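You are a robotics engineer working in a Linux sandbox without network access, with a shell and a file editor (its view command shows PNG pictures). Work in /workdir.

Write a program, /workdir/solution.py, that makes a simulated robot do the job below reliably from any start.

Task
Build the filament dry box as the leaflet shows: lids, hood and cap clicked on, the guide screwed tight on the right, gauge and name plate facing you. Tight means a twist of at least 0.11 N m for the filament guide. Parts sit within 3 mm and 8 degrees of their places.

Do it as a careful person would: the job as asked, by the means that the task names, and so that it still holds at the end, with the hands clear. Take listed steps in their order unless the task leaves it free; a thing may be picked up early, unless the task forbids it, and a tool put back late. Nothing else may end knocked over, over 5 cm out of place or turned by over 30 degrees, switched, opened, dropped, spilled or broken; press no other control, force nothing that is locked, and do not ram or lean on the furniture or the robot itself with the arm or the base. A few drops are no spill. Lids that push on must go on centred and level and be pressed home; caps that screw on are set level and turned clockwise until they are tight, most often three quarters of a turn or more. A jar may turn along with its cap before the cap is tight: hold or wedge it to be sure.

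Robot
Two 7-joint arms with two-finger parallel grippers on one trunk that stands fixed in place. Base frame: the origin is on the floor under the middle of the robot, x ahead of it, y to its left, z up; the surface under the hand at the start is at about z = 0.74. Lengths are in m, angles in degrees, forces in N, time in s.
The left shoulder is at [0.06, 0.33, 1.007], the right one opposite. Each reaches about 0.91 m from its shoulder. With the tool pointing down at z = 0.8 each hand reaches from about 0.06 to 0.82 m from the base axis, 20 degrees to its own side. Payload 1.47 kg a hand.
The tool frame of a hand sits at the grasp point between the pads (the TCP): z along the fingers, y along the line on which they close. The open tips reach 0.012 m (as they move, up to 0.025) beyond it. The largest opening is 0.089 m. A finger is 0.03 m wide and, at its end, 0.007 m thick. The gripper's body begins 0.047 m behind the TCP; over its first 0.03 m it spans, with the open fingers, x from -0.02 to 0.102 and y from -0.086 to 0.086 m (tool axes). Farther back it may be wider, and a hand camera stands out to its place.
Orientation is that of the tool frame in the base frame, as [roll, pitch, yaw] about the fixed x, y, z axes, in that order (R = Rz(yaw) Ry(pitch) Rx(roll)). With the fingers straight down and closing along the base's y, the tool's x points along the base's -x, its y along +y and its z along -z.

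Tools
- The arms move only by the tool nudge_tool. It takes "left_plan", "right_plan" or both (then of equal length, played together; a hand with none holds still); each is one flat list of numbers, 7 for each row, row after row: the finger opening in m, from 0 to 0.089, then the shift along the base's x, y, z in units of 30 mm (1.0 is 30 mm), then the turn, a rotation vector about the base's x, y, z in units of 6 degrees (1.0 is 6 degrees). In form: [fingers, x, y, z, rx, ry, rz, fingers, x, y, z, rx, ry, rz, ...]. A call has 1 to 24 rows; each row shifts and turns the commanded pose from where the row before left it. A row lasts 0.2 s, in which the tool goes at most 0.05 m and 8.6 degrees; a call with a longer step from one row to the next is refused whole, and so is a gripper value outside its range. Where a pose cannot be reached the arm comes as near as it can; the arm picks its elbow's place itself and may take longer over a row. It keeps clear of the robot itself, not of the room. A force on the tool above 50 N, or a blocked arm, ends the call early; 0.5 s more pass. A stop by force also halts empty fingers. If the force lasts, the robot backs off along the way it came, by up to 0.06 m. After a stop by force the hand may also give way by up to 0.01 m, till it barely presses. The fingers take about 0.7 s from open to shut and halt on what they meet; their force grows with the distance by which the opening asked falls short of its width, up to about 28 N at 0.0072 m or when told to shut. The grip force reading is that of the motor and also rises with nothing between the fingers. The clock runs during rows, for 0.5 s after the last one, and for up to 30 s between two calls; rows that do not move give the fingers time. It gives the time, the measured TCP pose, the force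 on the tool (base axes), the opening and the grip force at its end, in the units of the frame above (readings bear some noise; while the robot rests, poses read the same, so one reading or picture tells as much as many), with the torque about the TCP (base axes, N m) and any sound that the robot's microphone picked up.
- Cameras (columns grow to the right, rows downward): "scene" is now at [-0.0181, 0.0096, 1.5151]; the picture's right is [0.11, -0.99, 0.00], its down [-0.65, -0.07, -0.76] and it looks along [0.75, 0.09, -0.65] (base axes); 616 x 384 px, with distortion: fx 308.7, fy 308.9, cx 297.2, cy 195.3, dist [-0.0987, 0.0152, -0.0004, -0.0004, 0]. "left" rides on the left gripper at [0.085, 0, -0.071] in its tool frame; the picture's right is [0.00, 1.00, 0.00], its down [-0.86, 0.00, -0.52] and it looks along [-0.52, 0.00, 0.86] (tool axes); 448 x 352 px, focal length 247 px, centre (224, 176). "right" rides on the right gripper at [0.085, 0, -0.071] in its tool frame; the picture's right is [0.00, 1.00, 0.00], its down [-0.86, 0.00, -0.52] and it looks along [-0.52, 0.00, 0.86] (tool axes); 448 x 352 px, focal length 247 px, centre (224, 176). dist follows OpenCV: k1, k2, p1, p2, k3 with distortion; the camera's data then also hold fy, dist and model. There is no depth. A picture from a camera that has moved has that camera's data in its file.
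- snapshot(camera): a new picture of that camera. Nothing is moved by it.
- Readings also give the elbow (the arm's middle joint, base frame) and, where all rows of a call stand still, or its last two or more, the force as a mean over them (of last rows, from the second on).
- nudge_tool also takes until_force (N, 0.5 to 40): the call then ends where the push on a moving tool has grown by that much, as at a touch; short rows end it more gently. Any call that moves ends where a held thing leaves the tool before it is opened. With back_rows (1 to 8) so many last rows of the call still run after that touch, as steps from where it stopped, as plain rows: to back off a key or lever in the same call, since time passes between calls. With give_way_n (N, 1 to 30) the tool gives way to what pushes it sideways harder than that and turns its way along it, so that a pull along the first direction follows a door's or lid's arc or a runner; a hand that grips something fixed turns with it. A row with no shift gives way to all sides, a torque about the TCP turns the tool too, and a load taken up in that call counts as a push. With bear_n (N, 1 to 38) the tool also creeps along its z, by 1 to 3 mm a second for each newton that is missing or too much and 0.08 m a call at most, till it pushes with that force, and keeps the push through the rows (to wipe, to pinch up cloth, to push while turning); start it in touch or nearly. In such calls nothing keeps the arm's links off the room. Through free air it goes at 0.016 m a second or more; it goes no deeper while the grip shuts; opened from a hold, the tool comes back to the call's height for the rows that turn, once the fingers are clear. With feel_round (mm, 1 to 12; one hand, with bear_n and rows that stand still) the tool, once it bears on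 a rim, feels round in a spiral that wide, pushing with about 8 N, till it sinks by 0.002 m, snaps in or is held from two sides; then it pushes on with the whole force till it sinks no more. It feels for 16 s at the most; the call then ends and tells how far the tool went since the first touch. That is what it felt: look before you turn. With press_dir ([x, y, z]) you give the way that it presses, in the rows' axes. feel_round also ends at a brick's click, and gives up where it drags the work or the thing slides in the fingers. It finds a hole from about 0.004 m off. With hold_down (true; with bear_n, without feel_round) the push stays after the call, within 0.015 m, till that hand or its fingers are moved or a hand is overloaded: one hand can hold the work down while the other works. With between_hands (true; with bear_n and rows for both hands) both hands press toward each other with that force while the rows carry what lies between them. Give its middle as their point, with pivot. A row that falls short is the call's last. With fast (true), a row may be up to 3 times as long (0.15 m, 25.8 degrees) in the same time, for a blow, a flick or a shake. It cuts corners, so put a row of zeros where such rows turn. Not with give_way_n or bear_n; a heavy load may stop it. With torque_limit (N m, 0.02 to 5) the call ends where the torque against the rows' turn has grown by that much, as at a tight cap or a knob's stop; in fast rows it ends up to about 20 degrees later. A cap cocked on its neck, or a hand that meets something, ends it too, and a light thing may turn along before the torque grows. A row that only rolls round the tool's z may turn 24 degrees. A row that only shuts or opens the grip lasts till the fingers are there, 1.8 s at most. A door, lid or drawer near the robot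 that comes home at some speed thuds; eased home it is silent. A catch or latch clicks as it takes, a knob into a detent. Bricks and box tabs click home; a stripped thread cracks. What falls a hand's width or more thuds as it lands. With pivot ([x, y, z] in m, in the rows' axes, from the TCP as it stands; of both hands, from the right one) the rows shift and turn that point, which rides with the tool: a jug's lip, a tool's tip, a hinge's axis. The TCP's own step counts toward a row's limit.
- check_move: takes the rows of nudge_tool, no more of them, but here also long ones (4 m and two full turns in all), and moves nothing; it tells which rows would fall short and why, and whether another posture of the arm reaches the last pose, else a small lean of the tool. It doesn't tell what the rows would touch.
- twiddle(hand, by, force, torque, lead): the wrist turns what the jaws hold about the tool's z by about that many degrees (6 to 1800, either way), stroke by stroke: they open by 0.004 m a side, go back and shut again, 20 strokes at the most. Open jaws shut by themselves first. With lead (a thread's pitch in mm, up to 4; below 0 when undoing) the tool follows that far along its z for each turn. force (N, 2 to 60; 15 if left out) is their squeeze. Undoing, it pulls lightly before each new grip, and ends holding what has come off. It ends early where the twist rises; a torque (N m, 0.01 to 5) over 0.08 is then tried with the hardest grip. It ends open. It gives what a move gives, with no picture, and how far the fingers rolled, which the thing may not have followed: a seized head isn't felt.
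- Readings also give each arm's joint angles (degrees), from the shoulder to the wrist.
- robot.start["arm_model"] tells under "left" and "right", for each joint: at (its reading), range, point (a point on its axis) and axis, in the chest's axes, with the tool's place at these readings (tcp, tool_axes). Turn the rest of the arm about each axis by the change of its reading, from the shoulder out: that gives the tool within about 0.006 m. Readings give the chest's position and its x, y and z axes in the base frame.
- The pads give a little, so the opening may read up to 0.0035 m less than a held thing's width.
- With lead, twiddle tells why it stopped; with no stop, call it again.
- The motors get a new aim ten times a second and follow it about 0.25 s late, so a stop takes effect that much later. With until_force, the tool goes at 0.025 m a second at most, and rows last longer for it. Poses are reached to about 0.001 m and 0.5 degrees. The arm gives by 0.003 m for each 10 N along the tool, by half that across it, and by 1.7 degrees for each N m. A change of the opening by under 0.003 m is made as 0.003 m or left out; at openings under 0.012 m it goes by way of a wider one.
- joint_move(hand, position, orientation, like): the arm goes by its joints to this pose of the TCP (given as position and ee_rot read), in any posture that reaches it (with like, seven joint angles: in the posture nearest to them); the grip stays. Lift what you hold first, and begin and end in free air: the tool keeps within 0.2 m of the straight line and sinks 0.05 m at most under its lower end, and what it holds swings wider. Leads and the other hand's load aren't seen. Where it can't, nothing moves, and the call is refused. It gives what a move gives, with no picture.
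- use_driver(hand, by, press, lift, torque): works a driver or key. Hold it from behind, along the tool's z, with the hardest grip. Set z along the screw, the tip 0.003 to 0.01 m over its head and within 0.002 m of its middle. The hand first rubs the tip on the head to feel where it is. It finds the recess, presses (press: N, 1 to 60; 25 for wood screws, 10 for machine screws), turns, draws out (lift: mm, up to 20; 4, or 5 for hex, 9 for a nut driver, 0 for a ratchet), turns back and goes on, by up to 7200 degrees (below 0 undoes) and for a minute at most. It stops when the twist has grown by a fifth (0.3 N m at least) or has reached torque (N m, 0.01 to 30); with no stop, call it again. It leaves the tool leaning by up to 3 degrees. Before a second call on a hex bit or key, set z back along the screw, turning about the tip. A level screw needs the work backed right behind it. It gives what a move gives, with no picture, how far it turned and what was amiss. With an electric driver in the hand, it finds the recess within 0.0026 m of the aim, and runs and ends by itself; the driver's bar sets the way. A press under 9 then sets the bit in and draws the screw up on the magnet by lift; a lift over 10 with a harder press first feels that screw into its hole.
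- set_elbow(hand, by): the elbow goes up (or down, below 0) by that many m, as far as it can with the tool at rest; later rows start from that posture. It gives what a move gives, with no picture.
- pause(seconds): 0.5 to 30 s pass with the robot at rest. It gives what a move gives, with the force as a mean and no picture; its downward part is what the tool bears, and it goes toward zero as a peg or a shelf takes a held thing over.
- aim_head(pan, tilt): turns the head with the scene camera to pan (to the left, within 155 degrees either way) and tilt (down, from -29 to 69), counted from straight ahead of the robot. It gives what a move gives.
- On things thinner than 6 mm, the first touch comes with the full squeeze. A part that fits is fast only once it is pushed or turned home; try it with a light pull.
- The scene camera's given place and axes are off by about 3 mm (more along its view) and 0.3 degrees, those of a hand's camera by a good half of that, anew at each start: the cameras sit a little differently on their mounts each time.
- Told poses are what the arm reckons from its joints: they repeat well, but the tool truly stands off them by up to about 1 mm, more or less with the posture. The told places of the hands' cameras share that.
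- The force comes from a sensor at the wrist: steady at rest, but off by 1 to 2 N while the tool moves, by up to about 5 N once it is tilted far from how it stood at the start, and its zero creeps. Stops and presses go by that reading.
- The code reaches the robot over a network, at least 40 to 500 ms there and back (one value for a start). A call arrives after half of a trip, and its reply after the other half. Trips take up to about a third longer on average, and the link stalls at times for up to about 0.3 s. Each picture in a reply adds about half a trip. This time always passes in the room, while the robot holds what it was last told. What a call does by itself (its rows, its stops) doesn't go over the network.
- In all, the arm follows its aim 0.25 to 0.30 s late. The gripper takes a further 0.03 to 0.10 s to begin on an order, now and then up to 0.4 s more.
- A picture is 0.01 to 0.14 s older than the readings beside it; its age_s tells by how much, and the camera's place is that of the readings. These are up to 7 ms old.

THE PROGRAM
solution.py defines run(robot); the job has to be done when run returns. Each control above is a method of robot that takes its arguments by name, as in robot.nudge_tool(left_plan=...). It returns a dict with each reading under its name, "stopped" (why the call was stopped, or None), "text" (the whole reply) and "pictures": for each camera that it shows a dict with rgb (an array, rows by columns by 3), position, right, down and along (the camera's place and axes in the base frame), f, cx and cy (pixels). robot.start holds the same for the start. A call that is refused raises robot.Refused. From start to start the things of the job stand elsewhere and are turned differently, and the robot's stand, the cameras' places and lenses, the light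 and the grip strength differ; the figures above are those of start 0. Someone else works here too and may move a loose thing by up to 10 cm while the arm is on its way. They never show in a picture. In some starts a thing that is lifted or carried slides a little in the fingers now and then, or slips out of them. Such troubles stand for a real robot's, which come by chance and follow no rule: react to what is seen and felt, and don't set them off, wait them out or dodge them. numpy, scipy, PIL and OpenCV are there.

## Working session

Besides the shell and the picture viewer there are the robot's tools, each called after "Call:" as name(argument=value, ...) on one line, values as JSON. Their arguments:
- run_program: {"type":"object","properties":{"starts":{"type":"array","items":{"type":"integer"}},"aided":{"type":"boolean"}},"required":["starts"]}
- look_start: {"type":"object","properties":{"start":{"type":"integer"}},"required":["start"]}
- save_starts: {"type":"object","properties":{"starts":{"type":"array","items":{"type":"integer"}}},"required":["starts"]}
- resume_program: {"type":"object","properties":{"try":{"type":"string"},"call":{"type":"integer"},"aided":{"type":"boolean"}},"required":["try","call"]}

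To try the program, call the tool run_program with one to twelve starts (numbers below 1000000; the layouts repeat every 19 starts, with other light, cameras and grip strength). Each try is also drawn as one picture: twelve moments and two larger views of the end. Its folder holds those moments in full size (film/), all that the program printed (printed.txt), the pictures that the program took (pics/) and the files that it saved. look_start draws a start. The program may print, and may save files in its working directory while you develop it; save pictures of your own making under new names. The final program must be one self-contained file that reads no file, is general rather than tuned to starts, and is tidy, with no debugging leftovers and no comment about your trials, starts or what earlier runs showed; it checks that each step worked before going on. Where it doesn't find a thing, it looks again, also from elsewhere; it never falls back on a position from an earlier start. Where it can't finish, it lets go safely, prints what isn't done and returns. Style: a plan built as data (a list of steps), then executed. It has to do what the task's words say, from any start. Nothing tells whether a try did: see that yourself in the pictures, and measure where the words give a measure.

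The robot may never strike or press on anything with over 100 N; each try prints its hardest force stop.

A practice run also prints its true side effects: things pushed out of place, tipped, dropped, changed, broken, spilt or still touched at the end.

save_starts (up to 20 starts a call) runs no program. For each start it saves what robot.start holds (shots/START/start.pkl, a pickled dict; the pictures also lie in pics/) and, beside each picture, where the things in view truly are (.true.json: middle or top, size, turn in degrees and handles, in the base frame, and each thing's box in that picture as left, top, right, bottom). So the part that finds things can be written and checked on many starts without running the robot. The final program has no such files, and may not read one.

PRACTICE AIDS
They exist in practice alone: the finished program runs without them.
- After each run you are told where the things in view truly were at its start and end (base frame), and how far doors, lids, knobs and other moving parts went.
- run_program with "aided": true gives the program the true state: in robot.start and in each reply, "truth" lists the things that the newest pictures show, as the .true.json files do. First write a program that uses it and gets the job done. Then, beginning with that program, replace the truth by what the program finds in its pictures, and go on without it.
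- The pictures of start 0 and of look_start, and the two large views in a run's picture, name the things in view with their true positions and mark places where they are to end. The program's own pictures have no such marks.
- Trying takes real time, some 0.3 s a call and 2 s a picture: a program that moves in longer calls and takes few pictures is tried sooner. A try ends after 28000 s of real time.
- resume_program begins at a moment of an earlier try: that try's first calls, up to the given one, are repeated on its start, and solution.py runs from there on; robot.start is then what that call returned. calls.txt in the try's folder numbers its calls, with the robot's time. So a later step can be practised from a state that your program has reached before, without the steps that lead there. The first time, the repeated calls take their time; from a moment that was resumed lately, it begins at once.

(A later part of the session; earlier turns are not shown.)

```bash
cd /workdir; cat src/d_models.py src/d_parts.py src/e_work.py
```

```text
# ---------------------------------------------------------------- the hand

TABLE = 0.74
OPEN = 0.089
MOUNT = frame((0.085, 0, -0.071), np.array([[0, 1, 0], [-0.85535, 0, -0.51805], [-0.51805, 0, 0.85535]]).T)


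def finger_tip(gap):
    """How far the finger tips reach beyond the TCP; they swing on links."""
    return float(np.sqrt(0.055 ** 2 - (gap / 2 - 0.009) ** 2) - 0.030)


def hand_parts(gap):
    """The solids of a hand at this opening, each with the room it is to keep and its grain."""
    g, t = gap * 500, finger_tip(gap) * 1000
    parts = [(cylinder(57, (-160, -76)), 0.006, 0.016), (box((50, 103), (-22, 22), (-100, -47)), 0.006, 0.014)]
    for s in (-1, 1):
        parts += [(box((-15, 15), (s * g, s * (g + 7.5)), (t - 14, t)), 0.001, 0.005),
                  (box((-15, 15), (s * g, s * (g + 12)), (t - 37, t - 14)), 0.001, 0.008),
                  (box((-20, 20), (s * g, s * (g + 22)), (t - 51, t - 37)), 0.002, 0.014),
                  (box((-20, 20), (s * g, s * (g + 39)), (-76, t - 51)), 0.003, 0.014)]
    return parts


@functools.lru_cache(None)
def hand_points(gap):
    clouds = [(solid.surface(grain), room) for solid, room, grain in hand_parts(gap)]
    return np.vstack([c for c, _ in clouds]), np.hstack([np.full(len(c), room) for c, room in clouds])


def finger_shape(gap):
    return Shape([solid for solid, _, _ in hand_parts(gap)[2:]])


def finger_outline(gap):
    """The edges of the finger tips as the hand's own camera sees them."""
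    g, t = gap * 500, finger_tip(gap) * 1000 - 1.4
    lines = []
    for s in (-1, 1):
        inner, outer = s * g, s * (g + 7.5)
        lines += [[(14.8, s * (g + 2), t - 0.25), (14.8, outer, t - 0.25)], [(12, inner, t), (-12, inner, t)],
                  [(-14.6, inner, t - 2), (-14.6, inner, t - 26)], [(14.8, outer, t), (14.8, outer, t - 13)]]
    return Shape([box((-1, 1), (-1, 1), (t - 1, t), "plain")], lines, clear=True)


# ---------------------------------------------------------------- the parts

Grasp = collections.namedtuple("Grasp", "T width cost")


def pinches(at, width, reach, leans, depth=3.0, cost=0.0, sides=(0, 180)):
    """Grasps that close along the y of the frame `at` on its origin, coming from its z.

    The lowest corner of the pads ends `reach` mm past that origin, at each lean of the tool.
    """
    grasps = []
    for side, lean in itertools.product(sides, leans):
        sin, cos = abs(np.sin(np.radians(lean))), max(np.cos(np.radians(lean)), 1e-3)
        deep = np.clip((reach - 15 * sin) / cos, depth, reach)
        aside = np.sign(lean) * np.clip((reach - deep * cos) / max(sin, 1e-3) - 15, -11, 0)
        pad = shift(aside / 1000, 0, finger_tip(width / 1000) - deep / 1000)
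        grasps.append(Grasp(at @ tool_axes(side, lean) @ inverse(pad), width / 1000, cost + abs(lean - 15) / 60))
    return grasps


def all_round(at, width, across, height):
    """Grasps from all round a part that close along the y of the frame `at` in its middle.

    Some come straight at a face. The others slant into a corner so that the pads clear the table
    with the part on either of the two faces there, and so serve to turn it over.
    """
    grasps = []
    for quarter, deep in enumerate((height, across) * 2):
        grasps += pinches(at @ turn(Y, 90 * quarter), width, min(deep / 2 - 2, 6), (-20, 0, 20), cost=0.6)
    for flip, spin, lean, side in itertools.product((0, 180), (0, 180), (30, 60), (0, 180)):
        sin, cos = np.sin(np.radians(lean)), np.cos(np.radians(lean))
        pinched = height - 2 - 30 * sin + (across / 2 - 2) * sin / cos
        pad = mm(across / 2 - 2 - 15 * cos, 0, 2 + 15 * sin - height / 2) @ tool_axes(0, lean) @ turn(Z, side)
        if pinched > 2.5:
            T = at @ turn(Y, flip) @ turn(Z, spin) @ pad @ shift(z=-finger_tip(width / 1000))
            grasps.append(Grasp(T, width / 1000, 0.6 + 4 / pinched))
    return grasps


def presses(height, leans=(12, 20, 30, 40, 50, 60)):
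    """Poses in which the lower edge of the shut finger tips lies just over the middle of a top."""
    edge = shift(-0.015, 0, finger_tip(0))
    return [Grasp(mm(z=height + 4) @ tool_axes(0, lean) @ inverse(edge), 0.0, lean / 60) for lean in leans]


def mm(x=0.0, y=0.0, z=0.0):
    return shift(x / 1000, y / 1000, z / 1000)


class Kind:
    """A sort of part: its shape, the turns that leave it the same, and the ways to grip it.

    It is laid out in one of the `usual` ways, and can lie on the table in its `rests`; `yaws` are the headings
    that a search tells apart. The `spare` grasps serve where it lies otherwise, the `hauls` to slide it along.
    It stands `proud` of its seat by so many millimetres until it is clicked or screwed home.
    """

    def __init__(self, name, shape, turns=(frame(),), axis=None, grasps=(), spare=(), hauls=(),
                 usual=(frame(),), rests=(frame(),), yaws=range(0, 180, 15), proud=0.0):
        self.name, self.shape, self.turns, self.axis = name, shape, np.array(turns), axis
        self.grasps, self.spare, self.hauls, self.yaws, self.proud = list(grasps), list(spare), hauls, yaws, proud
        self.usual, self.rests = ([shift(z=TABLE - (shape.corners @ R[2, :3]).min()) @ R for R in ways]
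                                  for ways in (usual, rests))
        self.points = shape.surface(min(0.012, shape.radius / 4))
        self.large = shape.radius > 0.05

    def stands_round(self, T):
        """Whether a turn about the vertical leaves the part the same in this pose."""
        return self.axis is not None and abs(T[2, :3] @ self.axis) > 0.99

    def levelled(self, T):
        """The same pose, with a round part turned about its axis until its y is level."""
        if self.axis is None or self.stands_round(T):
            return T
        axis = T[:3, :3] @ self.axis
        return frame(T[:3, 3]) @ turn(Z, heading(axis)) @ turn(Y, angle_between(axis, Z) - angle_between(self.axis, Z))


def foot_shape():
    solids = painted(DARK, box((-54.7, 54.8), (-106.5, 106.5), (0, 10), "plain"),
                     box((-74.8, -54), (-107.5, 107.5), (0, 9)), or_else=GREY)
    lines, circles = rectangle(0, 0, 49.4, 101.4, 10), []
    for x, y, outer, inner, top, lip in ((0, 0, (54.8, 106.5), (49.4, 101.4), 17, 14.4),
                                         (-26, -75, (10.6, 20.6), (7.4, 17.4), 17.8, 16.3),
                                         (-65.8, 0, (7.6, 28.5), (4.7, 25.4), 16.3, 14.8)):
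        solids += walls(x, y, outer, inner, (9, lip), "plain")
        solids += walls(x, y, outer, np.array(outer) - 1.5, (lip, top), "plain")
        lines += rectangle(x, y, *outer, top) + rectangle(x, y, *inner, lip)
    lines += rectangle(0, 0, 55.5, 107.8, 1)
    for x, y in RINGS:
        solids.append(cylinder(18.6, (10, 17.7), x, y, "glass", bore=15.5))
        circles += [(x, y, 17.7, 18.6), (x, y, 15.7, 15.5)]
    for x, y in itertools.product((-31, 31), (-34, 34)):
        solids += [box((x - 3, x + 3), (y + s * 4.5, y + s * 10), (10, 31.5)) for s in (-1, 1)]
        solids.append(box((x - 3, x + 3), (y - 10, y + 10), (10, 22.5)))
    return Shape(solids, lines, circles)


def hood_shape():
    outer, inner = (48.4, 100.3), (46.4, 98.3)
    solids = painted(ORANGE, box((-7.8, 7.8), (-29.2, 29.2), (149.6, 172)))
    solids += painted(DARK, box((-48.4, 48.4), (-100.3, 100.3), (147.6, 149.6)), or_else=GREY)
    solids += painted(YELLOW, cylinder(9, (149.6, 153), 0, -71.8), cylinder(4, (153, 163), 0, -71.8), or_else=ORANGE)
    solids += [box((a * 45.4, a * 48.4), (b * 97.3, b * 100.3), (9.5, 147.6)) for a in (-1, 1) for b in (-1, 1)]
    solids += walls(0, 0, outer, inner, (0, 9.5), "plain") + walls(0, 0, outer, inner, (9.5, 147.6), "glass")
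    return Shape(solids, rectangle(0, 0, *outer, 0) + rectangle(0, 0, *outer, 9.5))


RINGS = ((22, 77), (22, -77), (-22, 77))
ROUND = [turn(Z, a) for a in range(0, 360, 15)]
LEANS = (0, 8, 15, 22, 30, 38, 45)
CROSSWISE = turn(Z, 90)

ROUND_RESTS = (frame(), turn(Y, 90), turn(Y, 180))
BLOCK_RESTS = (frame(), turn(Y, 90), turn(X, 90))
HOOD_RESTS = (frame(), turn(Y, -90), turn(Y, 90))
ALL_YAWS = range(0, 360, 15)

FOOT = Kind("foot", foot_shape(), yaws=range(-75, 91, 15))
ROLLER = Kind("roller",
              Shape(painted(ORANGE, drum(10, (-24, 24)), drum(14, (-26.5, -24)), drum(14, (24, 26.5)))
                    + [drum(4, (-34, 34))]),
              [turn(Z, 0), turn(Z, 180)], X, pinches(frame(), 20, 13, (0, 8, 15, 21, 26), sides=(0,)),
              [g for a in (-40, -20, 0, 20, 40) for g in pinches(turn(X, a), 20, 7, (-25, 0, 25), cost=0.6, sides=(0,))],
              usual=[mm(z=8.5)])
POT = Kind("pot",
           Shape(painted(WHITE | GREY, cylinder(15, (0, 33.5)), cylinder(12, (33.5, 39.5)), or_else=ORANGE)
                 + painted(ORANGE, cylinder(9.3, (39.4, 39.5)))),
           ROUND, Z, pinches(mm(z=27), 30, 10, LEANS, sides=(0,)), all_round(mm(z=19.7), 30, 30, 39.5),
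           rests=ROUND_RESTS, yaws=ALL_YAWS)
LID = Kind("lid",
           Shape(painted(TEAL, cylinder(15.45, (0, 10.3))) + [cylinder(14.8, (10.3, 10.9))],
                 circles=[(0, 0, 0, 12.2)] + [(0, 0, 10.9, r + side) for r in (3.1, 6.6, 10.1) for side in (-0.5, 0.5)]),
           ROUND, Z, pinches(mm(z=8), 31.2, 6.3, LEANS, sides=(0,)), all_round(mm(z=5.45), 31.2, 31, 10.9),
           rests=ROUND_RESTS, yaws=ALL_YAWS, proud=1.2)
GAUGE = Kind("gauge", Shape(painted(WHITE | GREY, box((-7, 7), (-17, 17), (0, 32)))),
             grasps=pinches(mm(z=26) @ CROSSWISE, 14, 12, (-15, 0, 15, 30), cost=0.1)
             + pinches(mm(z=28), 34, 6.5, (-15,) + LEANS),
             spare=all_round(mm(z=16), 34, 14, 32) + all_round(mm(z=16) @ CROSSWISE, 14, 34, 32), rests=BLOCK_RESTS)
PLATE = Kind("name plate", Shape(painted(YELLOW, box((-4, 4), (-25, 25), (0, 24)))),
             grasps=pinches(mm(z=18) @ CROSSWISE, 8, 7, (-15, 0, 15, 30)) + pinches(mm(z=18), 50, 9, (-15,) + LEANS),
             spare=all_round(mm(z=12), 50, 8, 24) + all_round(mm(z=12) @ CROSSWISE, 8, 50, 24), rests=BLOCK_RESTS)
SPOOL = Kind("spool",
             Shape(painted(GREEN, drum(52, (-19, 19), 26))
                   + painted(GREEN, drum(60, (-22, -19), 26), drum(60, (19, 22), 26), or_else=DARK)),
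             [turn(Z, a) @ turn(X, b) for a in (0, 180) for b in range(0, 360, 20)], X,
             pinches(mm(z=43) @ CROSSWISE, 44, 17, (0, 20, 40), depth=10, sides=(0,)),
             [g for s in (-1, 1) for g in pinches(mm(-20.5, s * 38, 2.4), 44, 22, (60, 72), 18, 1.0, (0,))],
             usual=[mm(z=6)], rests=(frame(), turn(Y, 90)))
HOOD = Kind("hood", hood_shape(),
            grasps=pinches(mm(z=164), 60, 12, range(-75, 76, 15), depth=8)
            + pinches(mm(z=169), 60, 11, (-90, 90), depth=10)
            + pinches(mm(z=164) @ CROSSWISE, 16, 12, (0, 15, 30), cost=0.2),
            hauls=[g for a in (-1, 1) for b in (-1, 1) for g in pinches(
                mm(a * 20, b * 99.5, 8) @ turn(X, 180) @ turn(Z, 90 + a * 90), 3, 16, (30, 42), 10, sides=(0,))]
            + [g for a in (-20, 20) for g in pinches(mm(z=173) @ turn(Z, a), 61, 16, (90,), 16)],
            usual=HOOD_RESTS, rests=HOOD_RESTS, yaws=ALL_YAWS, proud=1.2)
GUIDE = Kind("guide",
             Shape(painted(BLUE, cylinder(11.8, (0, 11)), cylinder(13, (11, 21)), cylinder(5, (21, 30))),
                   circles=[(0, 0, 0, 4.7)]),
             ROUND, Z, pinches(mm(z=16), 26, 11, LEANS, depth=5, sides=(0,)), all_round(mm(z=15), 26, 26, 30),
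             rests=ROUND_RESTS[:2], yaws=ALL_YAWS, proud=4.8)
CAP = Kind("cap", Shape(painted(RED, cylinder(8.95, (0, 14.6))) + [cylinder(7.5, (14.6, 16))], circles=[(0, 0, 0, 5.2)]),
           ROUND, Z, pinches(mm(z=11), 18, 8, LEANS, sides=(0,)),
           all_round(mm(z=8), 18, 18, 16) + pinches(mm(z=11), 18, 8, (90,), 5),
           rests=ROUND_RESTS, yaws=ALL_YAWS, proud=1.2)
MARKED = (GAUGE, PLATE)

RACK = Kind("roller rack", Shape(painted(WHITE | GREY, box((-38, 38), (-60, 60), (0, 5)), or_else=DARK)
                                 + [box((a * 28, a * 35), (b * 24, b * 46), (5, 23), "plain")
                                    for a in (-1, 1) for b in (-1, 1)]))
SPOOL_HOLDER = Shape(painted(WHITE | GREY, box((-30, 30), (-52, 52), (-66, -39))))


class Thing:
    """A part and where it was last seen; once built in, its seat and whether it has been made fast.

    It is `sure` while it is known how it lies, and `faced` once the marks on its front have been seen.
    """

    def __init__(self, kind, T, sure):
        self.kind, self.T, self.sure = kind, T, sure
        self.seat, self.pressed, self.fast, self.faced = None, False, False, kind not in MARKED

    @property
    def body(self):
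        tippy = self.seat is None and self.kind in (SPOOL, HOOD)
        return self.kind.shape.with_berth(0.004 * tippy), self.T

    @property
    def centre(self):
        return apply(self.T, self.kind.shape.middle)


# ---------------------------------------------------------------- finding things by their colours

HUES = {RED: -4, ORANGE: -56, YELLOW: -82, GREEN: -149, TEAL: 180, BLUE: 135}
BARE_CHROMA = np.array([-0.18, -0.14])


def table_colour(views):
    """The logarithm of the table's colour in the pictures of one camera."""
    points = np.array([(x, y, TABLE) for x in np.arange(0.55, 0.9, 0.01) for y in np.arange(-0.5, 0.5, 0.01)])
    return np.median(np.vstack([np.log(view.colours(view.project(points)[:, None])[view.shows(points), 0] + 6)
                                for view in views]), axis=0)


class Patches:
    """A view sorted into colours. Things that have been found claim their pixels and hide what is lower."""

    def __init__(self, view, table):
        self.view = view
        light = np.log(view.rgb + 6) - table
        away = light[..., [0, 2]] - light[..., [1]]
        chroma, level = away + BARE_CHROMA, light.mean(axis=2)
        strength, unlike = np.linalg.norm(chroma, axis=2), np.linalg.norm(away, axis=2)
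        hue = np.degrees(np.arctan2(chroma[..., 1:], chroma[..., :1]))
        vivid, bare = (strength > 0.36) & (unlike > 0.25), (unlike < strength) & (level > -0.7)
        self.labels = np.select([vivid, bare, level > 0, level > -0.45],
                                [np.array(list(HUES))[np.abs(wrap(hue - list(HUES.values()))).argmin(axis=2)],
                                 BARE, WHITE, GREY], DARK).astype(np.uint16)
        self.cover = np.zeros(level.shape, np.float32)
        for shape, T in view.blockers:
            self.claim(shape, T, np.inf)

    def polygon(self, solid, T, origin=0):
        return cv2.convexHull(np.rint((self.view.project(apply(T, solid.corners)) - origin) * 16).astype(np.int32))

    def claim(self, shape, T, height=None):
        for solid in shape.solids:
            if (solid.colour or height) and apply(inverse(self.view.T) @ T, solid.T[:3, 3])[2] > 0.01:
                mask = cv2.fillConvexPoly(np.zeros(self.cover.shape, np.uint8), self.polygon(solid, T), 1, shift=4)
                mask = (cv2.dilate(mask, np.ones((7, 7))) > 0) & (bool(height) | (self.labels & solid.colour > 0))
                self.labels[mask] = 0
                self.cover[mask] = np.maximum(self.cover[mask], height or apply(T, solid.corners)[:, 2].max())

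    def mask(self, colour):
        return cv2.morphologyEx((self.labels & colour > 0).astype(np.uint8), cv2.MORPH_OPEN, np.ones((3, 3)))

    def blobs(self, colour, z, least):
        """Where the patches of a colour lie if they are at the level z, given their least area there."""
        _, _, stats, centres = cv2.connectedComponentsWithStats(self.mask(colour))
        points = self.view.on_level(centres, z)[1:]
        areas = stats[1:, cv2.CC_STAT_AREA] * ((points - self.view.eye) ** 2).sum(axis=1) / self.view.K[0, 0] ** 2
        return points[(areas > least) & (areas < 60 * least)]

    def compare(self, shape, T):
        """For each colour of a shape: the pixels that agree with it, those that could, and all of them."""
        uv = self.view.project(apply(T, shape.corners))
        low, high = np.floor(uv.min(axis=0)).astype(int) - 12, np.ceil(uv.max(axis=0)).astype(int) + 12
        a, b = np.maximum(low, 0), np.minimum(high, self.labels.shape[::-1])
        if (b - a < 13).any() or (high - low > 1500).any():
            return np.zeros((len(shape.colours), 3))
        drawn, eye = np.zeros((high - low)[::-1], np.uint16), apply(inverse(T), self.view.eye)
        allowed = drawn.copy()
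        for solid in sorted(shape.coloured, key=lambda solid: -abs(eye[2] - solid.T[2, 3])):
            polygon = self.polygon(solid, T, low)
            cv2.fillConvexPoly(drawn, polygon, solid.colour, shift=4)
            cv2.fillConvexPoly(allowed, polygon, solid.tints, shift=4)
        window, part = np.s_[a[1]:b[1], a[0]:b[0]], np.s_[a[1] - low[1]:b[1] - low[1], a[0] - low[0]:b[0] - low[0]]
        labels, plain = self.labels[window], self.cover[window] < apply(T, shape.middle)[2]
        agree, counts = labels & allowed[part] > 0, []
        for colour, tints in shape.colours.items():
            own = drawn == colour
            near = cv2.dilate(own[part].astype(np.uint8), np.ones((17, 17))) > 0
            counts.append(((own[part] & agree).sum(),
                           (own[part] & plain).sum() + (near & ~agree & (labels & tints > 0)).sum(), own.sum()))
        return np.array(counts, float)


def likeness(sights, shape, T):
    """How well a shape fills the patches of its colours, from 0 to 1."""
    counts = np.array([sight.compare(shape, T) for sight in sights])
    agree, could = (counts[..., :2] / (counts[..., 2:] + 10)).sum(axis=0).T
    return float(np.mean(agree / (could + 0.4)))


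def climb(sights, shape, T, shifts, turns, sizes=(4, 2, 1)):
    """Shifts and turns a shape along and about the given axes for as long as its likeness grows."""
    score = likeness(sights, shape, T)
    for size in sizes:
        for _ in range(8):
            before = score
            for axis, is_turn in [(a, False) for a in shifts] + [(a, True) for a in turns]:
                for sign in (size, -size):
                    step = sign * (0.001 + shape.radius / 50)
                    moved = (about(apply(T, shape.middle), axis, 3 * sign) if is_turn else frame(axis * step)) @ T
                    better = likeness(sights, shape, moved)
                    if better > score:
                        T, score = moved, better
                        break
            if score < before + 0.002:
                break
    return score, T


def nearest_sights(sights, point):
    showing = [sight for sight in sights if sight.view.shows(point)[0]]
    return sorted(showing, key=lambda sight: np.linalg.norm(sight.view.eye - point))[:4]


def apart(points):
    """The points, less those that lie close to an earlier one."""
    kept = []
    for point in points:
        if all(np.linalg.norm(point - other) > 0.02 for other in kept):
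            kept.append(point)
    return kept


Find = collections.namedtuple("Find", "score T sights adrift")


class Search:
    """Finds things of one kind, first by the patches of their most telling colour and then by their edges.

    If they may have been `upset`, it looks for them in any pose.
    """

    def __init__(self, sights, kind, ground, bodies, upset):
        self.sights, self.kind, self.ground, self.bodies, self.upset = sights, kind, ground, bodies, upset
        self.colour = kind.shape.coloured[0].colour
        corners = np.vstack([solid.corners for solid in kind.shape.coloured if solid.colour == self.colour])
        self.mark, self.least = corners.mean(axis=0), np.prod(np.sort(np.ptp(corners, axis=0))[:2]) * 0.25

    def at(self, point, attitudes, adrift):
        """The likeliest poses near those that put the telling colour at a point."""
        near, shape = nearest_sights(self.sights, point), self.kind.shape
        if not near:
            return []
        poses = [frame(point) @ frame(R=R[:3, :3]) @ frame(-self.mark) for R in attitudes]
        scores = np.array([likeness(near, shape, T) for T in poses])
        peaks = (scores >= np.roll(scores, 1)) & (scores >= np.roll(scores, -1)) & (scores > max(0.1, 0.6 * scores.max()))
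        shifts, turns = ([X, Y, Z], [X, Y, Z]) if adrift else ([X, Y], [Z] * (len(poses) > 1))
        return [Find(*climb(near, shape, poses[k], shifts, turns), near, adrift)
                for k in np.argsort(-scores * peaks)[:min(2 + 2 * adrift, peaks.sum())]]

    def resting(self, rests):
        """Where such things may lie on the table."""
        for rest in rests:
            z, yaws = apply(rest, self.mark)[2], (0,) if self.kind.stands_round(rest) else self.kind.yaws
            points = np.vstack([sight.blobs(self.colour, z, self.least) for sight in self.sights])
            for point in apart(points[self.ground.is_open(points)]):
                yield from self.at(point, [turn(Z, yaw) @ rest for yaw in yaws], False)

    def adrift(self):
        """Where such things may lie on or against others: at points that have their colour in most views."""
        heights = TABLE + np.arange(0.004, 0.2, 0.003)
        rays = [point + np.outer((heights - TABLE) / (sight.view.eye[2] - TABLE), sight.view.eye - point)
                for sight in self.sights for point in sight.blobs(self.colour, TABLE, self.least)]
        if not rays:
            return
        rays, agree, could = np.array(rays), 0, 0
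        for sight in self.sights:
            uv, seen = sight.view.project(rays.reshape(-1, 3)), sight.view.shows(rays.reshape(-1, 3))
            mask = cv2.GaussianBlur(sight.mask(self.colour).astype(np.float32), (0, 0), 4)
            agree, could = agree + seen * sight.view.colours(uv.reshape(len(rays), -1, 2), mask).ravel(), could + seen
        votes = (agree / (could + 2)).reshape(len(rays), -1) * self.ground.is_open(rays)
        best = [rays[k, votes[k].argmax()] for k in np.argsort(-votes.max(axis=1)) if votes[k].max() > 0.2]
        spins = (0,) if self.kind.axis is not None else self.kind.yaws[::2]
        attitudes = [turn(Z, yaw) @ turn(Y, tilt) @ turn(Z, spin)
                     for spin in spins for tilt in range(15, 180, 30) for yaw in range(0, 360, 30)]
        for point in apart(best)[:4]:
            yield from self.at(point, attitudes, True)

    def sharpened(self, find):
        """A find fitted to the edges, and scored by them and by how usual it is."""
        kind, T, views = self.kind, find.T, [sight.view for sight in find.sights[:4 if self.upset else 2]]
        if find.adrift:
            for reach in (1.0, 0.5):
                fit = Fitter(views, kind.shape, T, [slide(axis, 0.004 * reach) for axis in (X, Y, Z)],
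                             [swivel(axis, 10 * reach) for axis in (X, Y, Z)], self.bodies).best()
                T = fit.T
        else:
            reach = 0.004 + kind.shape.radius / 12
            wide = [slide(X, reach), slide(Y, reach)] + [swivel(Z, 8)] * (not kind.stands_round(T))
            fit = Fitter(views, kind.shape, T, wide, others=self.bodies).best()
        odds = (0.95 + 0.05 * fit.T[2, 2]) * (0.85 if find.adrift else 1.0)
        return find._replace(score=np.sqrt(fit.score) * odds, T=kind.levelled(fit.T))

    def best(self, count):
        """The poses of up to `count` things, whose pixels it claims."""
        kind, finds = self.kind, []
        others = [rest for rest in kind.rests if not any(np.allclose(rest, T) for T in kind.usual)]
        sources = (self.resting(kind.usual + others), self.adrift()) if self.upset else (self.resting(kind.usual),)
        for rough in sources if count else ():
            rough = sorted((f for f in rough if self.ground.is_open(apply(f.T, kind.shape.middle))), key=lambda f: -f.score)
            finds += [self.sharpened(f) for f in rough[:4 * count + 2] if f.score > max(0.2, 0.5 * rough[0].score)]
        for _ in range(count):
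            merit, T = max(((f.score * likeness(f.sights, kind.shape, f.T), f.T) for f in finds),
                           key=lambda pair: pair[0], default=(0, None))
            if merit < 0.15:
                return
            for sight in self.sights:
                sight.claim(kind.shape, T)
            yield T


class Ground:
    """A map of the table: how far it goes, and how high the clutter stands that is no part of the job."""

    CELL, CORNER, SIZE = 0.01, np.array([0.2, -1.0]), (120, 200)
    middle, radius = np.array([0.8, 0.0, TABLE]), 1.5

    def __init__(self, sights):
        self.cells = np.dstack([np.dstack(np.indices(self.SIZE)) * self.CELL + self.CORNER, np.full(self.SIZE, TABLE)])
        bare = cv2.morphologyEx((self.votes(sights, 0.0)[0] > 0).astype(np.uint8), cv2.MORPH_OPEN, np.ones((5, 5)))
        _, pieces, stats, _ = cv2.connectedComponentsWithStats(bare)
        rim = cv2.convexHull(cv2.findNonZero((pieces == 1 + stats[1:, cv2.CC_STAT_AREA].argmax()).astype(np.uint8)))
        self.table = cv2.fillConvexPoly(np.zeros(self.SIZE, np.uint8), rim, 1) > 0
        self.open, self.top = self.table, np.zeros(self.SIZE)

    def votes(self, sights, height):
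        """How many views see bare table through each cell at this height, and how many see something unknown."""
        points, bare, unknown = self.cells.reshape(-1, 3) + height * Z, 0, 0
        for sight in sights:
            uv = np.rint(sight.view.project(points)).astype(int)
            inside = ((uv >= 0) & (uv < sight.labels.shape[::-1])).all(axis=1)
            labels = sight.labels[uv[:, 1] * inside, uv[:, 0] * inside] * inside
            bare, unknown = bare + (labels == BARE), unknown + (labels > BARE)
        return bare.reshape(self.SIZE), unknown.reshape(self.SIZE)

    def shut_out_furniture(self, sights):
        """Rules out broad stretches where no table shows, like the leaflet with its pictures of the parts."""
        bare, unknown = self.votes(sights, 0.0)
        self.open = self.table & ~ndimage.binary_opening(((bare == 0) & (unknown > 0)) | ~self.table, np.ones((11, 11)))

    def add_clutter(self, sights, bodies):
        bare, unknown = self.votes(sights, 0.0)
        standing = ndimage.binary_erosion(self.table) & (bare == 0) & (unknown > 0)
        for shape, T in bodies:
            standing &= shape.clearance(T, self.cells) > 0.025
        standing = ndimage.binary_opening(standing, np.ones((3, 3)))
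        for height in np.arange(0.02, 0.31, 0.02):
            self.top[ndimage.binary_dilation(standing, np.ones((3, 3)))] = TABLE + height
            standing &= self.votes(sights, height)[0] == 0

    def index(self, points):
        cell = np.clip(np.rint((points[..., :2] - self.CORNER) / self.CELL), 0, np.array(self.SIZE) - 1).astype(int)
        return cell[..., 0], cell[..., 1]

    def is_open(self, points):
        return self.open[self.index(points)]

    def clearance(self, _, points):
        return points[..., 2] - self.top[self.index(points)]

    @staticmethod
    def hides(_, eye, points, grow):
        return np.zeros(len(points), bool)
```

```bash
cd /workdir; cat src/c_shape.py src/e_view.py; ls runs/030_start98 | grep -v -E "locate|held" | head -60
```

```text
# ---------------------------------------------------------------- solids

BARE, DARK, GREY, WHITE, RED, ORANGE, YELLOW, GREEN, TEAL, BLUE = (1 << bit for bit in range(10))


class Solid:
    """A box, or a cylinder or tube along its z, with its place in the owner's frame (metres).

    It looks "drawn" (its edges show), "plain" (they do not) or "glass" (it hides nothing either).
    """

    def __init__(self, is_round, T, half, look="drawn", bore=-1.0):
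        self.is_round, self.T, self.half, self.look, self.bore = is_round, T, np.array(half, float), look, bore
        self.back = inverse(T)
        rims = np.vstack([circle(0, 0, z, half[0], half[0] / 3)[:, :3] for z in (-half[2], half[2])])
        self.corners = apply(T, rims if is_round else self.half * list(itertools.product((-1, 1), repeat=3)))
        self.colour = self.tints = 0

    def placed(self, T):
        solid = Solid(self.is_round, T @ self.T, self.half, self.look, self.bore)
        solid.colour, solid.tints = self.colour, self.tints
        return solid

    def clearance(self, points):
        p = np.abs(apply(self.back, points))
        if self.is_round:
            r = np.hypot(p[..., 0], p[..., 1])
            d = np.stack([np.maximum(r - self.half[0], self.bore - r), p[..., 2] - self.half[2]], axis=-1)
        else:
            d = p - self.half
        return np.linalg.norm(np.maximum(d, 0), axis=-1) + np.minimum(d.max(axis=-1), 0)

    def hides(self, eye, points, grow):
        """Whether the line of sight to each point runs through the solid."""
        o, half = apply(self.back, eye), self.half + grow
        d = apply(self.back, points) - o
        d = np.where(np.abs(d) < 1e-9, 1e-9, d)
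        a, b = (-half - o) / d, (half - o) / d
        near, far = np.minimum(a, b).max(axis=1), np.maximum(a, b).min(axis=1)
        if self.is_round:
            dd, od = (d[:, :2] ** 2).sum(axis=1), d[:, :2] @ o[:2]
            root = np.sqrt(np.maximum(od ** 2 - dd * (o[:2] @ o[:2] - half[0] ** 2), 0))
            near, far = np.maximum(near, (-od - root) / dd), np.minimum(far, (-od + root) / dd)
        return np.minimum(far, 1.0) > np.maximum(near, 0.0)

    def edges(self, eye, step):
        """Points on the edges and outline, with their directions."""
        r, _, h = self.half
        if self.is_round:
            e = apply(self.back, eye)
            runs = [circle(0, 0, z, radius, step) for z in (-h, h) for radius in (r, self.bore) if radius > 0]
            spread = np.arccos(min(1.0, r / max(np.hypot(e[0], e[1]), 1e-9)))
            for a in np.arctan2(e[1], e[0]) + np.array([-spread, spread]):
                runs.append(line((r * np.cos(a), r * np.sin(a), -h), (r * np.cos(a), r * np.sin(a), h), step))
        else:
            corners = self.half * list(itertools.product((-1, 1), repeat=3))
            runs = [line(a, b, step) for a, b in itertools.combinations(corners, 2) if (a != b).sum() == 1]
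        runs = np.vstack(runs)
        return np.hstack([apply(self.T, runs[:, :3]), runs[:, 3:] @ self.T[:3, :3].T])

    def surface(self, step):
        """Points spread over the surface."""
        ticks = [np.linspace(-h, h, int(np.ceil(2 * h / step)) + 1) for h in self.half]
        p = np.array(list(itertools.product(*ticks)))
        p = p[(np.abs(p) >= self.half - 1e-9).any(axis=1)]
        if self.is_round:
            p[:, :2] = unit(p[:, :2]) * np.abs(p[:, :2]).max(axis=1, keepdims=True)
        return apply(self.T, p)


def line(a, b, step):
    a, b = np.asarray(a, float), np.asarray(b, float)
    n = max(1, int(np.linalg.norm(b - a) / step))
    return np.hstack([a + (b - a) * ((np.arange(n) + 0.5) / n)[:, None], np.tile(unit(b - a), (n, 1))])


def circle(x, y, z, r, step):
    a = np.linspace(0, 2 * np.pi, max(12, int(2 * np.pi * r / step)), endpoint=False)
    return np.c_[x + r * np.cos(a), y + r * np.sin(a), z + 0 * a, -np.sin(a), np.cos(a), 0 * a]


def box(xs, ys, zs, look="drawn"):
    """A box from its extents in millimetres."""
    spans = np.array([xs, ys, zs], float) / 1000
    return Solid(False, frame(spans.mean(axis=1)), np.abs(spans[:, 1] - spans[:, 0]) / 2, look)


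def cylinder(radius, zs, x=0.0, y=0.0, look="drawn", bore=-1000.0):
    """An upright cylinder from its measures in millimetres."""
    return Solid(True, frame(np.array([x, y, sum(zs) / 2]) / 1000),
                 np.array([radius, radius, abs(zs[1] - zs[0]) / 2]) / 1000, look, bore / 1000)


def drum(radius, xs, bore=-1000.0):
    """A cylinder that lies along x."""
    return cylinder(radius, xs, bore=bore).placed(turn(Y, 90))


def painted(colour, *solids, or_else=0):
    """Gives solids the colour by which they are found, and others that they may show as well."""
    for solid in solids:
        solid.colour, solid.tints = colour, colour | or_else
    return list(solids)


def rectangle(x, y, half_x, half_y, z):
    corners = [(x + a * half_x, y + b * half_y, z) for a, b in ((-1, -1), (1, -1), (1, 1), (-1, 1))]
    return list(zip(corners, corners[1:] + corners[:1]))


def walls(x, y, outer, inner, zs, look):
    """The four walls between two rectangles, given by their half sizes."""
    return [wall for s in (-1, 1) for wall in (
        box((x + s * inner[0], x + s * outer[0]), (y - outer[1], y + outer[1]), zs, look),
        box((x - outer[0], x + outer[0]), (y + s * inner[1], y + s * outer[1]), zs, look))]


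class Shape:
    """Solids, and further lines (two ends) and level circles (x, y, z, radius) in millimetres."""

    def __init__(self, solids, lines=(), circles=(), clear=False):
        self.solids, self.clear, self.berth = solids, clear, 0.0
        self.coloured = [s for s in solids if s.colour]
        self.colours = {s.colour: s.tints for s in self.coloured}
        self.lines = np.array(lines, float) / 1000
        self.circles = np.array(circles, float) / 1000
        self.corners = np.vstack([s.corners for s in solids])
        self.low, self.high = self.corners.min(axis=0), self.corners.max(axis=0)
        self.middle = (self.low + self.high) / 2
        self.radius = np.linalg.norm(self.corners - self.middle, axis=1).max()

    def with_berth(self, berth):
        """The same shape, to be passed with so much more room."""
        shape = copy.copy(self)
        shape.berth, shape.radius = berth, self.radius + berth
        return shape

    def clearance(self, T, points):
        local = apply(inverse(T), points)
        return np.min([s.clearance(local) for s in self.solids], axis=0) - self.berth

    def hides(self, T, eye, points, grow):
        back = inverse(T)
        eye, points = apply(back, eye), apply(back, points)
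        return np.any([s.hides(eye, points, grow) for s in self.solids if s.look != "glass"], axis=0)

    def edges(self, T, eye, step):
        local_eye = apply(inverse(T), eye)
        runs = [s.edges(local_eye, step) for s in self.solids if s.look == "drawn"]
        runs += [line(a, b, step) for a, b in self.lines] + [circle(*c, step) for c in self.circles]
        runs = np.vstack(runs)
        return apply(T, runs[:, :3]), runs[:, 3:] @ T[:3, :3].T

    def surface(self, step):
        return np.vstack([s.surface(step) for s in self.solids])


# ---------------------------------------------------------------- pictures

class View:
    """A picture, its camera's frame (right, down, along) and what blocks its sight."""

    def __init__(self, picture):
        self.T = frame(picture["position"], np.array([picture["right"], picture["down"], picture["along"]]).T)
        self.blockers = []
        self.rgb = cv2.GaussianBlur(np.asarray(picture["rgb"], np.float32), (0, 0), 0.6)
        self.K = np.array([[picture["f"], 0, picture["cx"] - 0.5],
                           [0, picture.get("fy", picture["f"]), picture["cy"] - 0.5], [0, 0, 1]])
        self.dist = np.array(picture.get("dist", np.zeros(5)), float)

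    def moved(self, T, blockers=()):
        view = copy.copy(self)
        view.T, view.blockers = T, list(blockers)
        return view

    @property
    def eye(self):
        return self.T[:3, 3]

    def project(self, points):
        c = apply(inverse(self.T), np.atleast_2d(points))
        n = c[:, :2] / np.maximum(c[:, 2:], 1e-3)
        r2 = np.minimum((n ** 2).sum(axis=1, keepdims=True), 3.0)
        return n * (1 + self.dist[0] * r2 + self.dist[1] * r2 ** 2) * np.diag(self.K)[:2] + self.K[:2, 2]

    def on_level(self, pixels, z):
        """Where the rays through these pixels meet the level z."""
        n = cv2.undistortPoints(np.array(pixels, float).reshape(-1, 1, 2), self.K, self.dist)[:, 0]
        rays = np.c_[n, np.ones(len(n))] @ self.T[:3, :3].T
        return self.eye + rays * (z - self.eye[2]) / np.minimum(rays[:, 2:], -1e-3)

    def shows(self, points, others=(), border=3):
        """Which points are inside the picture and not behind a hand or one of `others`."""
        points = np.atleast_2d(points)
        uv = self.project(points)
        seen = ((uv >= border) & (uv < np.array(self.rgb.shape[1::-1]) - 1 - border)).all(axis=1)
        for shape, T in self.blockers:
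            seen &= ~shape.hides(T, self.eye, points, 0.0012)
        for shape, T in others:
            seen &= ~shape.hides(T, self.eye, points, 0.0002)
        return seen

    def colours(self, uv, image=None):
        image = self.rgb if image is None else image
        uv = np.asarray(uv, np.float32)
        flat = uv.reshape(-1, uv.shape[-2], 2)
        values = cv2.remap(image, flat[..., 0], flat[..., 1], cv2.INTER_LINEAR, borderMode=cv2.BORDER_REPLICATE)
        return values.reshape(uv.shape[:-1] + image.shape[2:])


class Outline:
    """The edges of a shape that a view can see, in the shape's own frame."""

    def __init__(self, view, shape, T, others):
        depth = np.linalg.norm(apply(T, shape.middle) - view.eye)
        points, along = shape.edges(T, view.eye, 2.5 * depth / view.K[0, 0])
        whole = np.ones(len(points), bool) if shape.clear else ~shape.hides(T, view.eye, points, -0.0002)
        keep = whole & view.shows(points, others)
        self.view, self.share = view, keep.sum() / max(whole.sum(), 1)
        self.points, self.along = apply(inverse(T), points[keep]), along[keep] @ T[:3, :3]


class Profile:
    """The contrast found across each edge point of an outline at one pose."""

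    TICK = 0.5

    def __init__(self, outline, T, span):
        self.view = view = outline.view
        self.points = apply(T, outline.points)
        self.offsets = np.arange(-span, span + self.TICK / 2, self.TICK)
        self.uv = view.project(self.points)
        tangent = unit(view.project(apply(T, outline.points + 1e-4 * outline.along)) - self.uv)
        self.normal = tangent[:, ::-1] * [1, -1]
        across = self.uv[:, None] + self.normal[:, None] * np.r_[-span - 0.5, self.offsets, span + 0.5][:, None]
        colour = sum(view.colours(across + k * tangent[:, None]) for k in (-1, 0, 1)) / 3
        level = ndimage.uniform_filter1d(colour.mean(axis=2), 13, axis=1)[:, 1:-1]
        self.contrast = np.linalg.norm(colour[:, 2:] - colour[:, :-2], axis=2) / (level + 25)
        self.merit = self.contrast ** 2 / (self.contrast ** 2 + 0.08 ** 2)

    def slopes(self, moves):
        """Pixels across the edge for one unit of each move."""
        return np.stack([((self.view.project(apply(m(0.01), self.points)) - self.uv) * self.normal).sum(axis=1) * 100
                         for m in moves], axis=1)

    def nearest_edge(self, width):
        """Offset of the likeliest edge across each point, and its weight."""
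        c = self.contrast
        peak = (c[:, 1:-1] >= c[:, :-2]) & (c[:, 1:-1] > c[:, 2:])
        score = peak * np.sqrt(c[:, 1:-1]) * np.exp(-0.5 * (self.offsets[1:-1] / width) ** 2)
        rows, k = np.arange(len(c)), score.argmax(axis=1) + 1
        a, b, d = c[rows, k - 1], c[rows, k], c[rows, k + 1]
        offset = self.offsets[k] + self.TICK * np.clip(0.5 * (a - d) / np.minimum(a - 2 * b + d, -1e-9), -0.5, 0.5)
        return offset, self.merit[rows, k] * (score.max(axis=1) > 0)


def slide(axis, reach):
    """A freedom of a fit: a shift along an axis, of about `reach` metres."""
    return lambda centre: lambda u: frame(np.asarray(axis) * reach * u)


def swivel(axis, reach):
    """A freedom of a fit: a turn about an axis through the thing, of about `reach` degrees."""
    return lambda centre: lambda u: about(centre, axis, reach * u)


Fit = collections.namedtuple("Fit", "T score share")


class Fitter:
    """Moves a shape within its freedoms until its edges lie on those of the views.

    Only the `wide` freedoms are searched; the `narrow` ones just take up what is left.
    """

    def __init__(self, views, shape, T, wide, narrow=(), others=()):
        self.views, self.shape, self.start, self.others, self.wide = views, shape, T, others, len(wide)
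        self.moves = [freedom(apply(T, shape.middle)) for freedom in (*wide, *narrow)]

    def pose(self, amounts):
        return functools.reduce(lambda T, pair: pair[0](pair[1]) @ T, zip(self.moves, amounts), self.start)

    def outlines(self, amounts):
        found = [Outline(view, self.shape, self.pose(amounts), self.others) for view in self.views]
        return [outline for outline in found if len(outline.points) >= 8]

    def peaks(self, outlines, amounts, scale, count):
        """The best few places on a grid round `amounts`."""
        profiles = [Profile(outline, self.pose(amounts), 9 + int(20 * scale ** 2)) for outline in outlines]
        slopes = np.vstack([p.slopes(self.moves[:self.wide]) for p in profiles])
        ticks = int(min(15, 2500 ** (1 / self.wide))) | 1
        grid = scale * np.array(list(itertools.product(np.linspace(-1, 1, ticks), repeat=self.wide)))
        coarse = scale * np.sqrt((slopes ** 2).mean(axis=0)).max() / (ticks - 1) / Profile.TICK
        merit = ndimage.gaussian_filter1d(np.vstack([p.merit for p in profiles]), max(0.7 * coarse, 0.5), axis=1)
        some = np.arange(0, len(merit), 1 + len(merit) // 500)
        index = np.rint(grid @ slopes[some].T / Profile.TICK + merit.shape[1] // 2).astype(int)
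        score = merit[some, np.clip(index, 0, merit.shape[1] - 1)].mean(axis=1)
        top = ndimage.maximum_filter(score.reshape([ticks] * self.wide), 3).ravel() == score
        return [amounts + np.pad(grid[k], (0, len(amounts) - self.wide)) for k in np.argsort(-score * top)[:count]]

    def polish(self, outlines, amounts):
        for width in (2.0, 1.3, 1.0, 0.8):
            profiles = [Profile(outline, self.pose(amounts), 5) for outline in outlines]
            offset, weight = np.hstack([p.nearest_edge(width) for p in profiles])
            slopes, step = np.vstack([p.slopes(self.moves) for p in profiles]), 0 * amounts
            for _ in range(4):
                w = weight / (1 + ((offset - slopes @ step) / (0.7 * width)) ** 2) ** 2
                step = np.linalg.solve(slopes.T @ (slopes * w[:, None]) + 4 * np.eye(len(step)),
                                       slopes.T @ (w * offset) - 4 * amounts)
            amounts = amounts + step
        offset, weight = np.hstack([Profile(o, self.pose(amounts), 3).nearest_edge(1.0) for o in outlines])
        return float(np.mean(weight * np.exp(-offset ** 2))), amounts

    def best(self):
        """The pose, the share of its edges that found contrast, and the share in sight."""
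        none = np.zeros(len(self.moves))
        first, found = self.outlines(none), []
        for rough in [none] + (self.peaks(first, none, 1.0, 2) if first else []):
            outlines = first if rough is none else self.outlines(rough)
            if outlines:
                starts = [none] * (rough is none) + self.peaks(outlines, rough, 0.3, 2)
                found += [self.polish(outlines, amounts) for amounts in starts]
        amounts = max(found, key=lambda f: f[0] * (1 - 0.03 * f[1] @ f[1]), default=(0, none))[1]
        outlines = self.outlines(amounts)
        if not outlines:
            return Fit(self.start, 0.0, 0.0)
        score, amounts = self.polish(outlines, amounts)
        return Fit(self.pose(amounts), score, max(outline.share for outline in outlines))
calls.txt
exam_1038_cap.jpg
exam_1038_cap.pkl
exam_1142_cap.jpg
exam_1142_cap.pkl
exam_1234_cap.jpg
exam_1234_cap.pkl
exam_154_pot.jpg
exam_154_pot.pkl
exam_738_cap.jpg
exam_738_cap.pkl
exam_847_cap.jpg
exam_847_cap.pkl
exam_942_cap.jpg
exam_942_cap.pkl
film
film.png
log.txt
pics
printed.txt
solution.py
state_030.pkl
state_049.pkl
state_067.pkl
state_088.pkl
state_1025.pkl
state_109.pkl
state_1129.pkl
state_1221.pkl
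state_141.pkl
state_172.pkl
state_193.pkl
state_209.pkl
state_232.pkl
state_248.pkl
state_267.pkl
state_284.pkl
state_312.pkl
state_342.pkl
state_381.pkl
state_428.pkl
state_446.pkl
state_469.pkl
state_680.pkl
state_722.pkl
state_829.pkl
state_926.pkl
survey_029.pkl
survey_1024.pkl
survey_1128.pkl
survey_1220.pkl
survey_140.pkl
survey_721.pkl
survey_828.pkl
survey_925.pkl
```

```bash
cd /workdir; N=40 python3 dev/summ.py 030_start98; cat /tmp/g3.py; cat dev/off.py; cat runs/030_start98/printed.txt | tail -30
```

```text
030_start98 L3 calls 1252 t 2437 snaps 4
     #114 [place pot] the pot is not where it was
     ERR #140 found lid m0 [654.4 287. 745.5] err [-0.6 0. 0.5] tilt 0/180
     #141 examine pot
     #394 held hood moved [-0.1 -8.2 -1.1] [-2.6 -0. -0.4] s0.64/0.83 L0.65 err [ 1.3 -0.2 -2.1] tilt 2/2 yaw -0.4
     #690 [place cap] heard thud
     #690 [place cap] stopped in row 17 (left hand): the held thing left the tool; the comma
     #690 [place cap] the left arm was stopped in row 17 (left hand): the held thing left the tool
     #722 examine cap
     ERR #750 held cap moved [ 0.2 0.2 -0.1] [-0.1 0.1 0. ] s0.54/0.72 L0.64 err [-1. -0.5 0.5] tilt 178/0 
     ERR #750 locate hood moved [-2.2 -2. -0. ] [ 0. 0. -0.2] s0.77/0.11 L0.28 err [-2.1 -4.5 -0. ] tilt 0/0 yaw -0.2 
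     [place cap] #758 down left 8.3
     ERR #760 held cap moved [ 0.1 -0. -0. ] [-0.1 0.1 0. ] s0.56/0.72 L0.64 err [-1. -0.8 1.5] tilt 179/0 
     ERR #760 locate hood moved [0.1 0.3 0. ] [0. 0. 0.] s0.72/0.12 L0.30 err [-2. -4.2 -0. ] tilt 0/0 yaw -0.1 
     [place cap] #768 down left 8.4
     ERR #770 held cap moved [ 0.1 -0.1 -0. ] [-0.1 0.1 -0. ] s0.57/0.70 L0.64 err [-0.7 -0.7 1. ] tilt 179/0 
     ERR #770 locate hood moved [-0.3 0.1 0. ] [0. 0. 0.2] s0.68/0.13 L0.30 err [-2.3 -4.1 -0. ] tilt 0/0 yaw 0.0 
     [place cap] #778 down left 8.1
     ERR #780 held cap moved [ 0. 0. -0.] [-0. 0. 0.] s0.56/0.70 L0.64 err [-0.2 -1.1 0.9] tilt 179/0 
     ERR #780 locate hood moved [ 0.3 -1. 0. ] [ 0. 0. -0.1] s0.70/0.12 L0.30 err [-2. -5. -0.] tilt 0/0 yaw -0.1 
     [place cap] #788 down left 7.9
     #798 [place cap] the cap does not go into its place
     #829 examine cap
     ERR #857 locate hood moved [ 0.1 -6. 0. ] [ 0. 0. -0.7] s0.73/0.23 L0.21 err [ 0. -5.3 -0. ] tilt 0/0 yaw -0.7 
     ERR #859 locate hood moved [-0.2 -0.6 0. ] [0. 0. 0.] s0.73/0.22 L0.23 err [-0.2 -5.9 -0. ] tilt 0/0 yaw -0.7 
     [place cap] #867 down left 6.4
     ERR #869 locate hood moved [-0. 0.2 0. ] [0. 0. 0.] s0.74/0.24 L0.26 err [-0.2 -5.7 -0. ] tilt 0/0 yaw -0.7 
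     [place cap] #877 down left 6.3
     ERR #879 locate hood moved [ 0. 0.9 -0. ] [0. 0. 0.] s0.77/0.24 L0.26 err [-0.2 -4.8 -0. ] tilt 0/0 yaw -0.7 
     [place cap] #887 down left 6.7
     #897 [place cap] the cap does not go into its place
     #926 examine cap
     ERR #954 held cap moved [-0.2 -0.1 -0.5] [-0.1 0.1 0. ] s0.57/0.70 L0.65 err [-0.4 -0.8 0.7] tilt 179/0 
     ERR #954 locate hood moved [-1.6 -5. 0. ] [0. 0. 0.5] s0.77/0.11 L0.26 err [-2. -4.1 -0. ] tilt 0/0 yaw -0.1 
     ERR #956 held cap moved [ 0.1 0. -0.2] [-0.1 0.1 0. ] s0.57/0.70 L0.64 err [-0.2 -1.2 0.6] tilt 179/0 
     ERR #956 locate hood moved [-0.1 -0.4 0. ] [0. 0. 0.] s0.77/0.11 L0.28 err [-2.1 -4.5 -0. ] tilt 0/0 yaw -0.1 
     [place cap] #964 down left 7.8
     ERR #966 held cap moved [ 0. -0. -0.1] [-0.1 0.1 0. ] s0.58/0.70 L0.65 err [-0.6 -0.9 0.2] tilt 180/0 
     ERR #966 locate hood moved [-0.3 -0. 0. ] [0. 0. 0.2] s0.69/0.12 L0.29 err [-2.4 -4.5 -0. ] tilt 0/0 yaw 0.1 
     [place cap] #975 down left 8.0
     ERR #977 held cap moved [ 0. -0. -0.] [-0.1 0.1 0. ] s0.60/0.68 L0.65 err [-0.2 -0.2 0.3] tilt 180/0 
exec(open('/workdir/dev/off.py').read())
for f in sorted(glob.glob(R+'026*/exam_0[4-9]*.pkl')):
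    d=pickle.load(open(f,'rb')); job=job_of('026_start70/state_042.pkl'); job.things=make_things(d['things']); th=job.things[d['i']]
    S=sights_of(d)
    for s in S:
        for o in job.things:
            if o is not th: s.claim(*o.body)
    se=Search(S,th.kind,job.ground,job.bodies(th),True)
    rough=sorted(list(se.resting(th.kind.rests))+list(se.adrift()),key=lambda f:-f.score)[:8]
    F=[se.sharpened(r) for r in rough]
    print(th.kind.name,[(int(angle_between(x.T[:3,2],Z)),'A'*x.adrift,round(x.score*likeness(x.sights,th.kind.shape,x.T),2)) for x in F])
exec(open('/workdir/dev/lib.py').read())
_ov=overlay
exec(open('/workdir/dev/aid.py').read())
import os; os.makedirs('/tmp/w',exist_ok=True); os.chdir('/tmp/w'); R='/workdir/runs/'
def job_of(path): return restore(open(R+path,'rb').read())
def sights_of(d): 
    vs=[unpack(v) for v in d['views']]; tb=list(d['tables'])+[table_colour([vs[-1]])]
    return [Patches(v,t) for v,t in zip(vs,tb)]
def restock(path):
    d=pickle.load(open(R+path,'rb')); job=restore(open(sorted(glob.glob(R+path.split('/')[0]+'/state_*'))[0],'rb').read())
    job.things=make_things(d['things']); LOG['all']=[d['truth']]; LOG['n']=int(path[-7:-4]); job.take_stock(sights_of(d)); return job
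LEFT 2
```

View /workdir/runs/030_start98/exam_738_cap.jpg

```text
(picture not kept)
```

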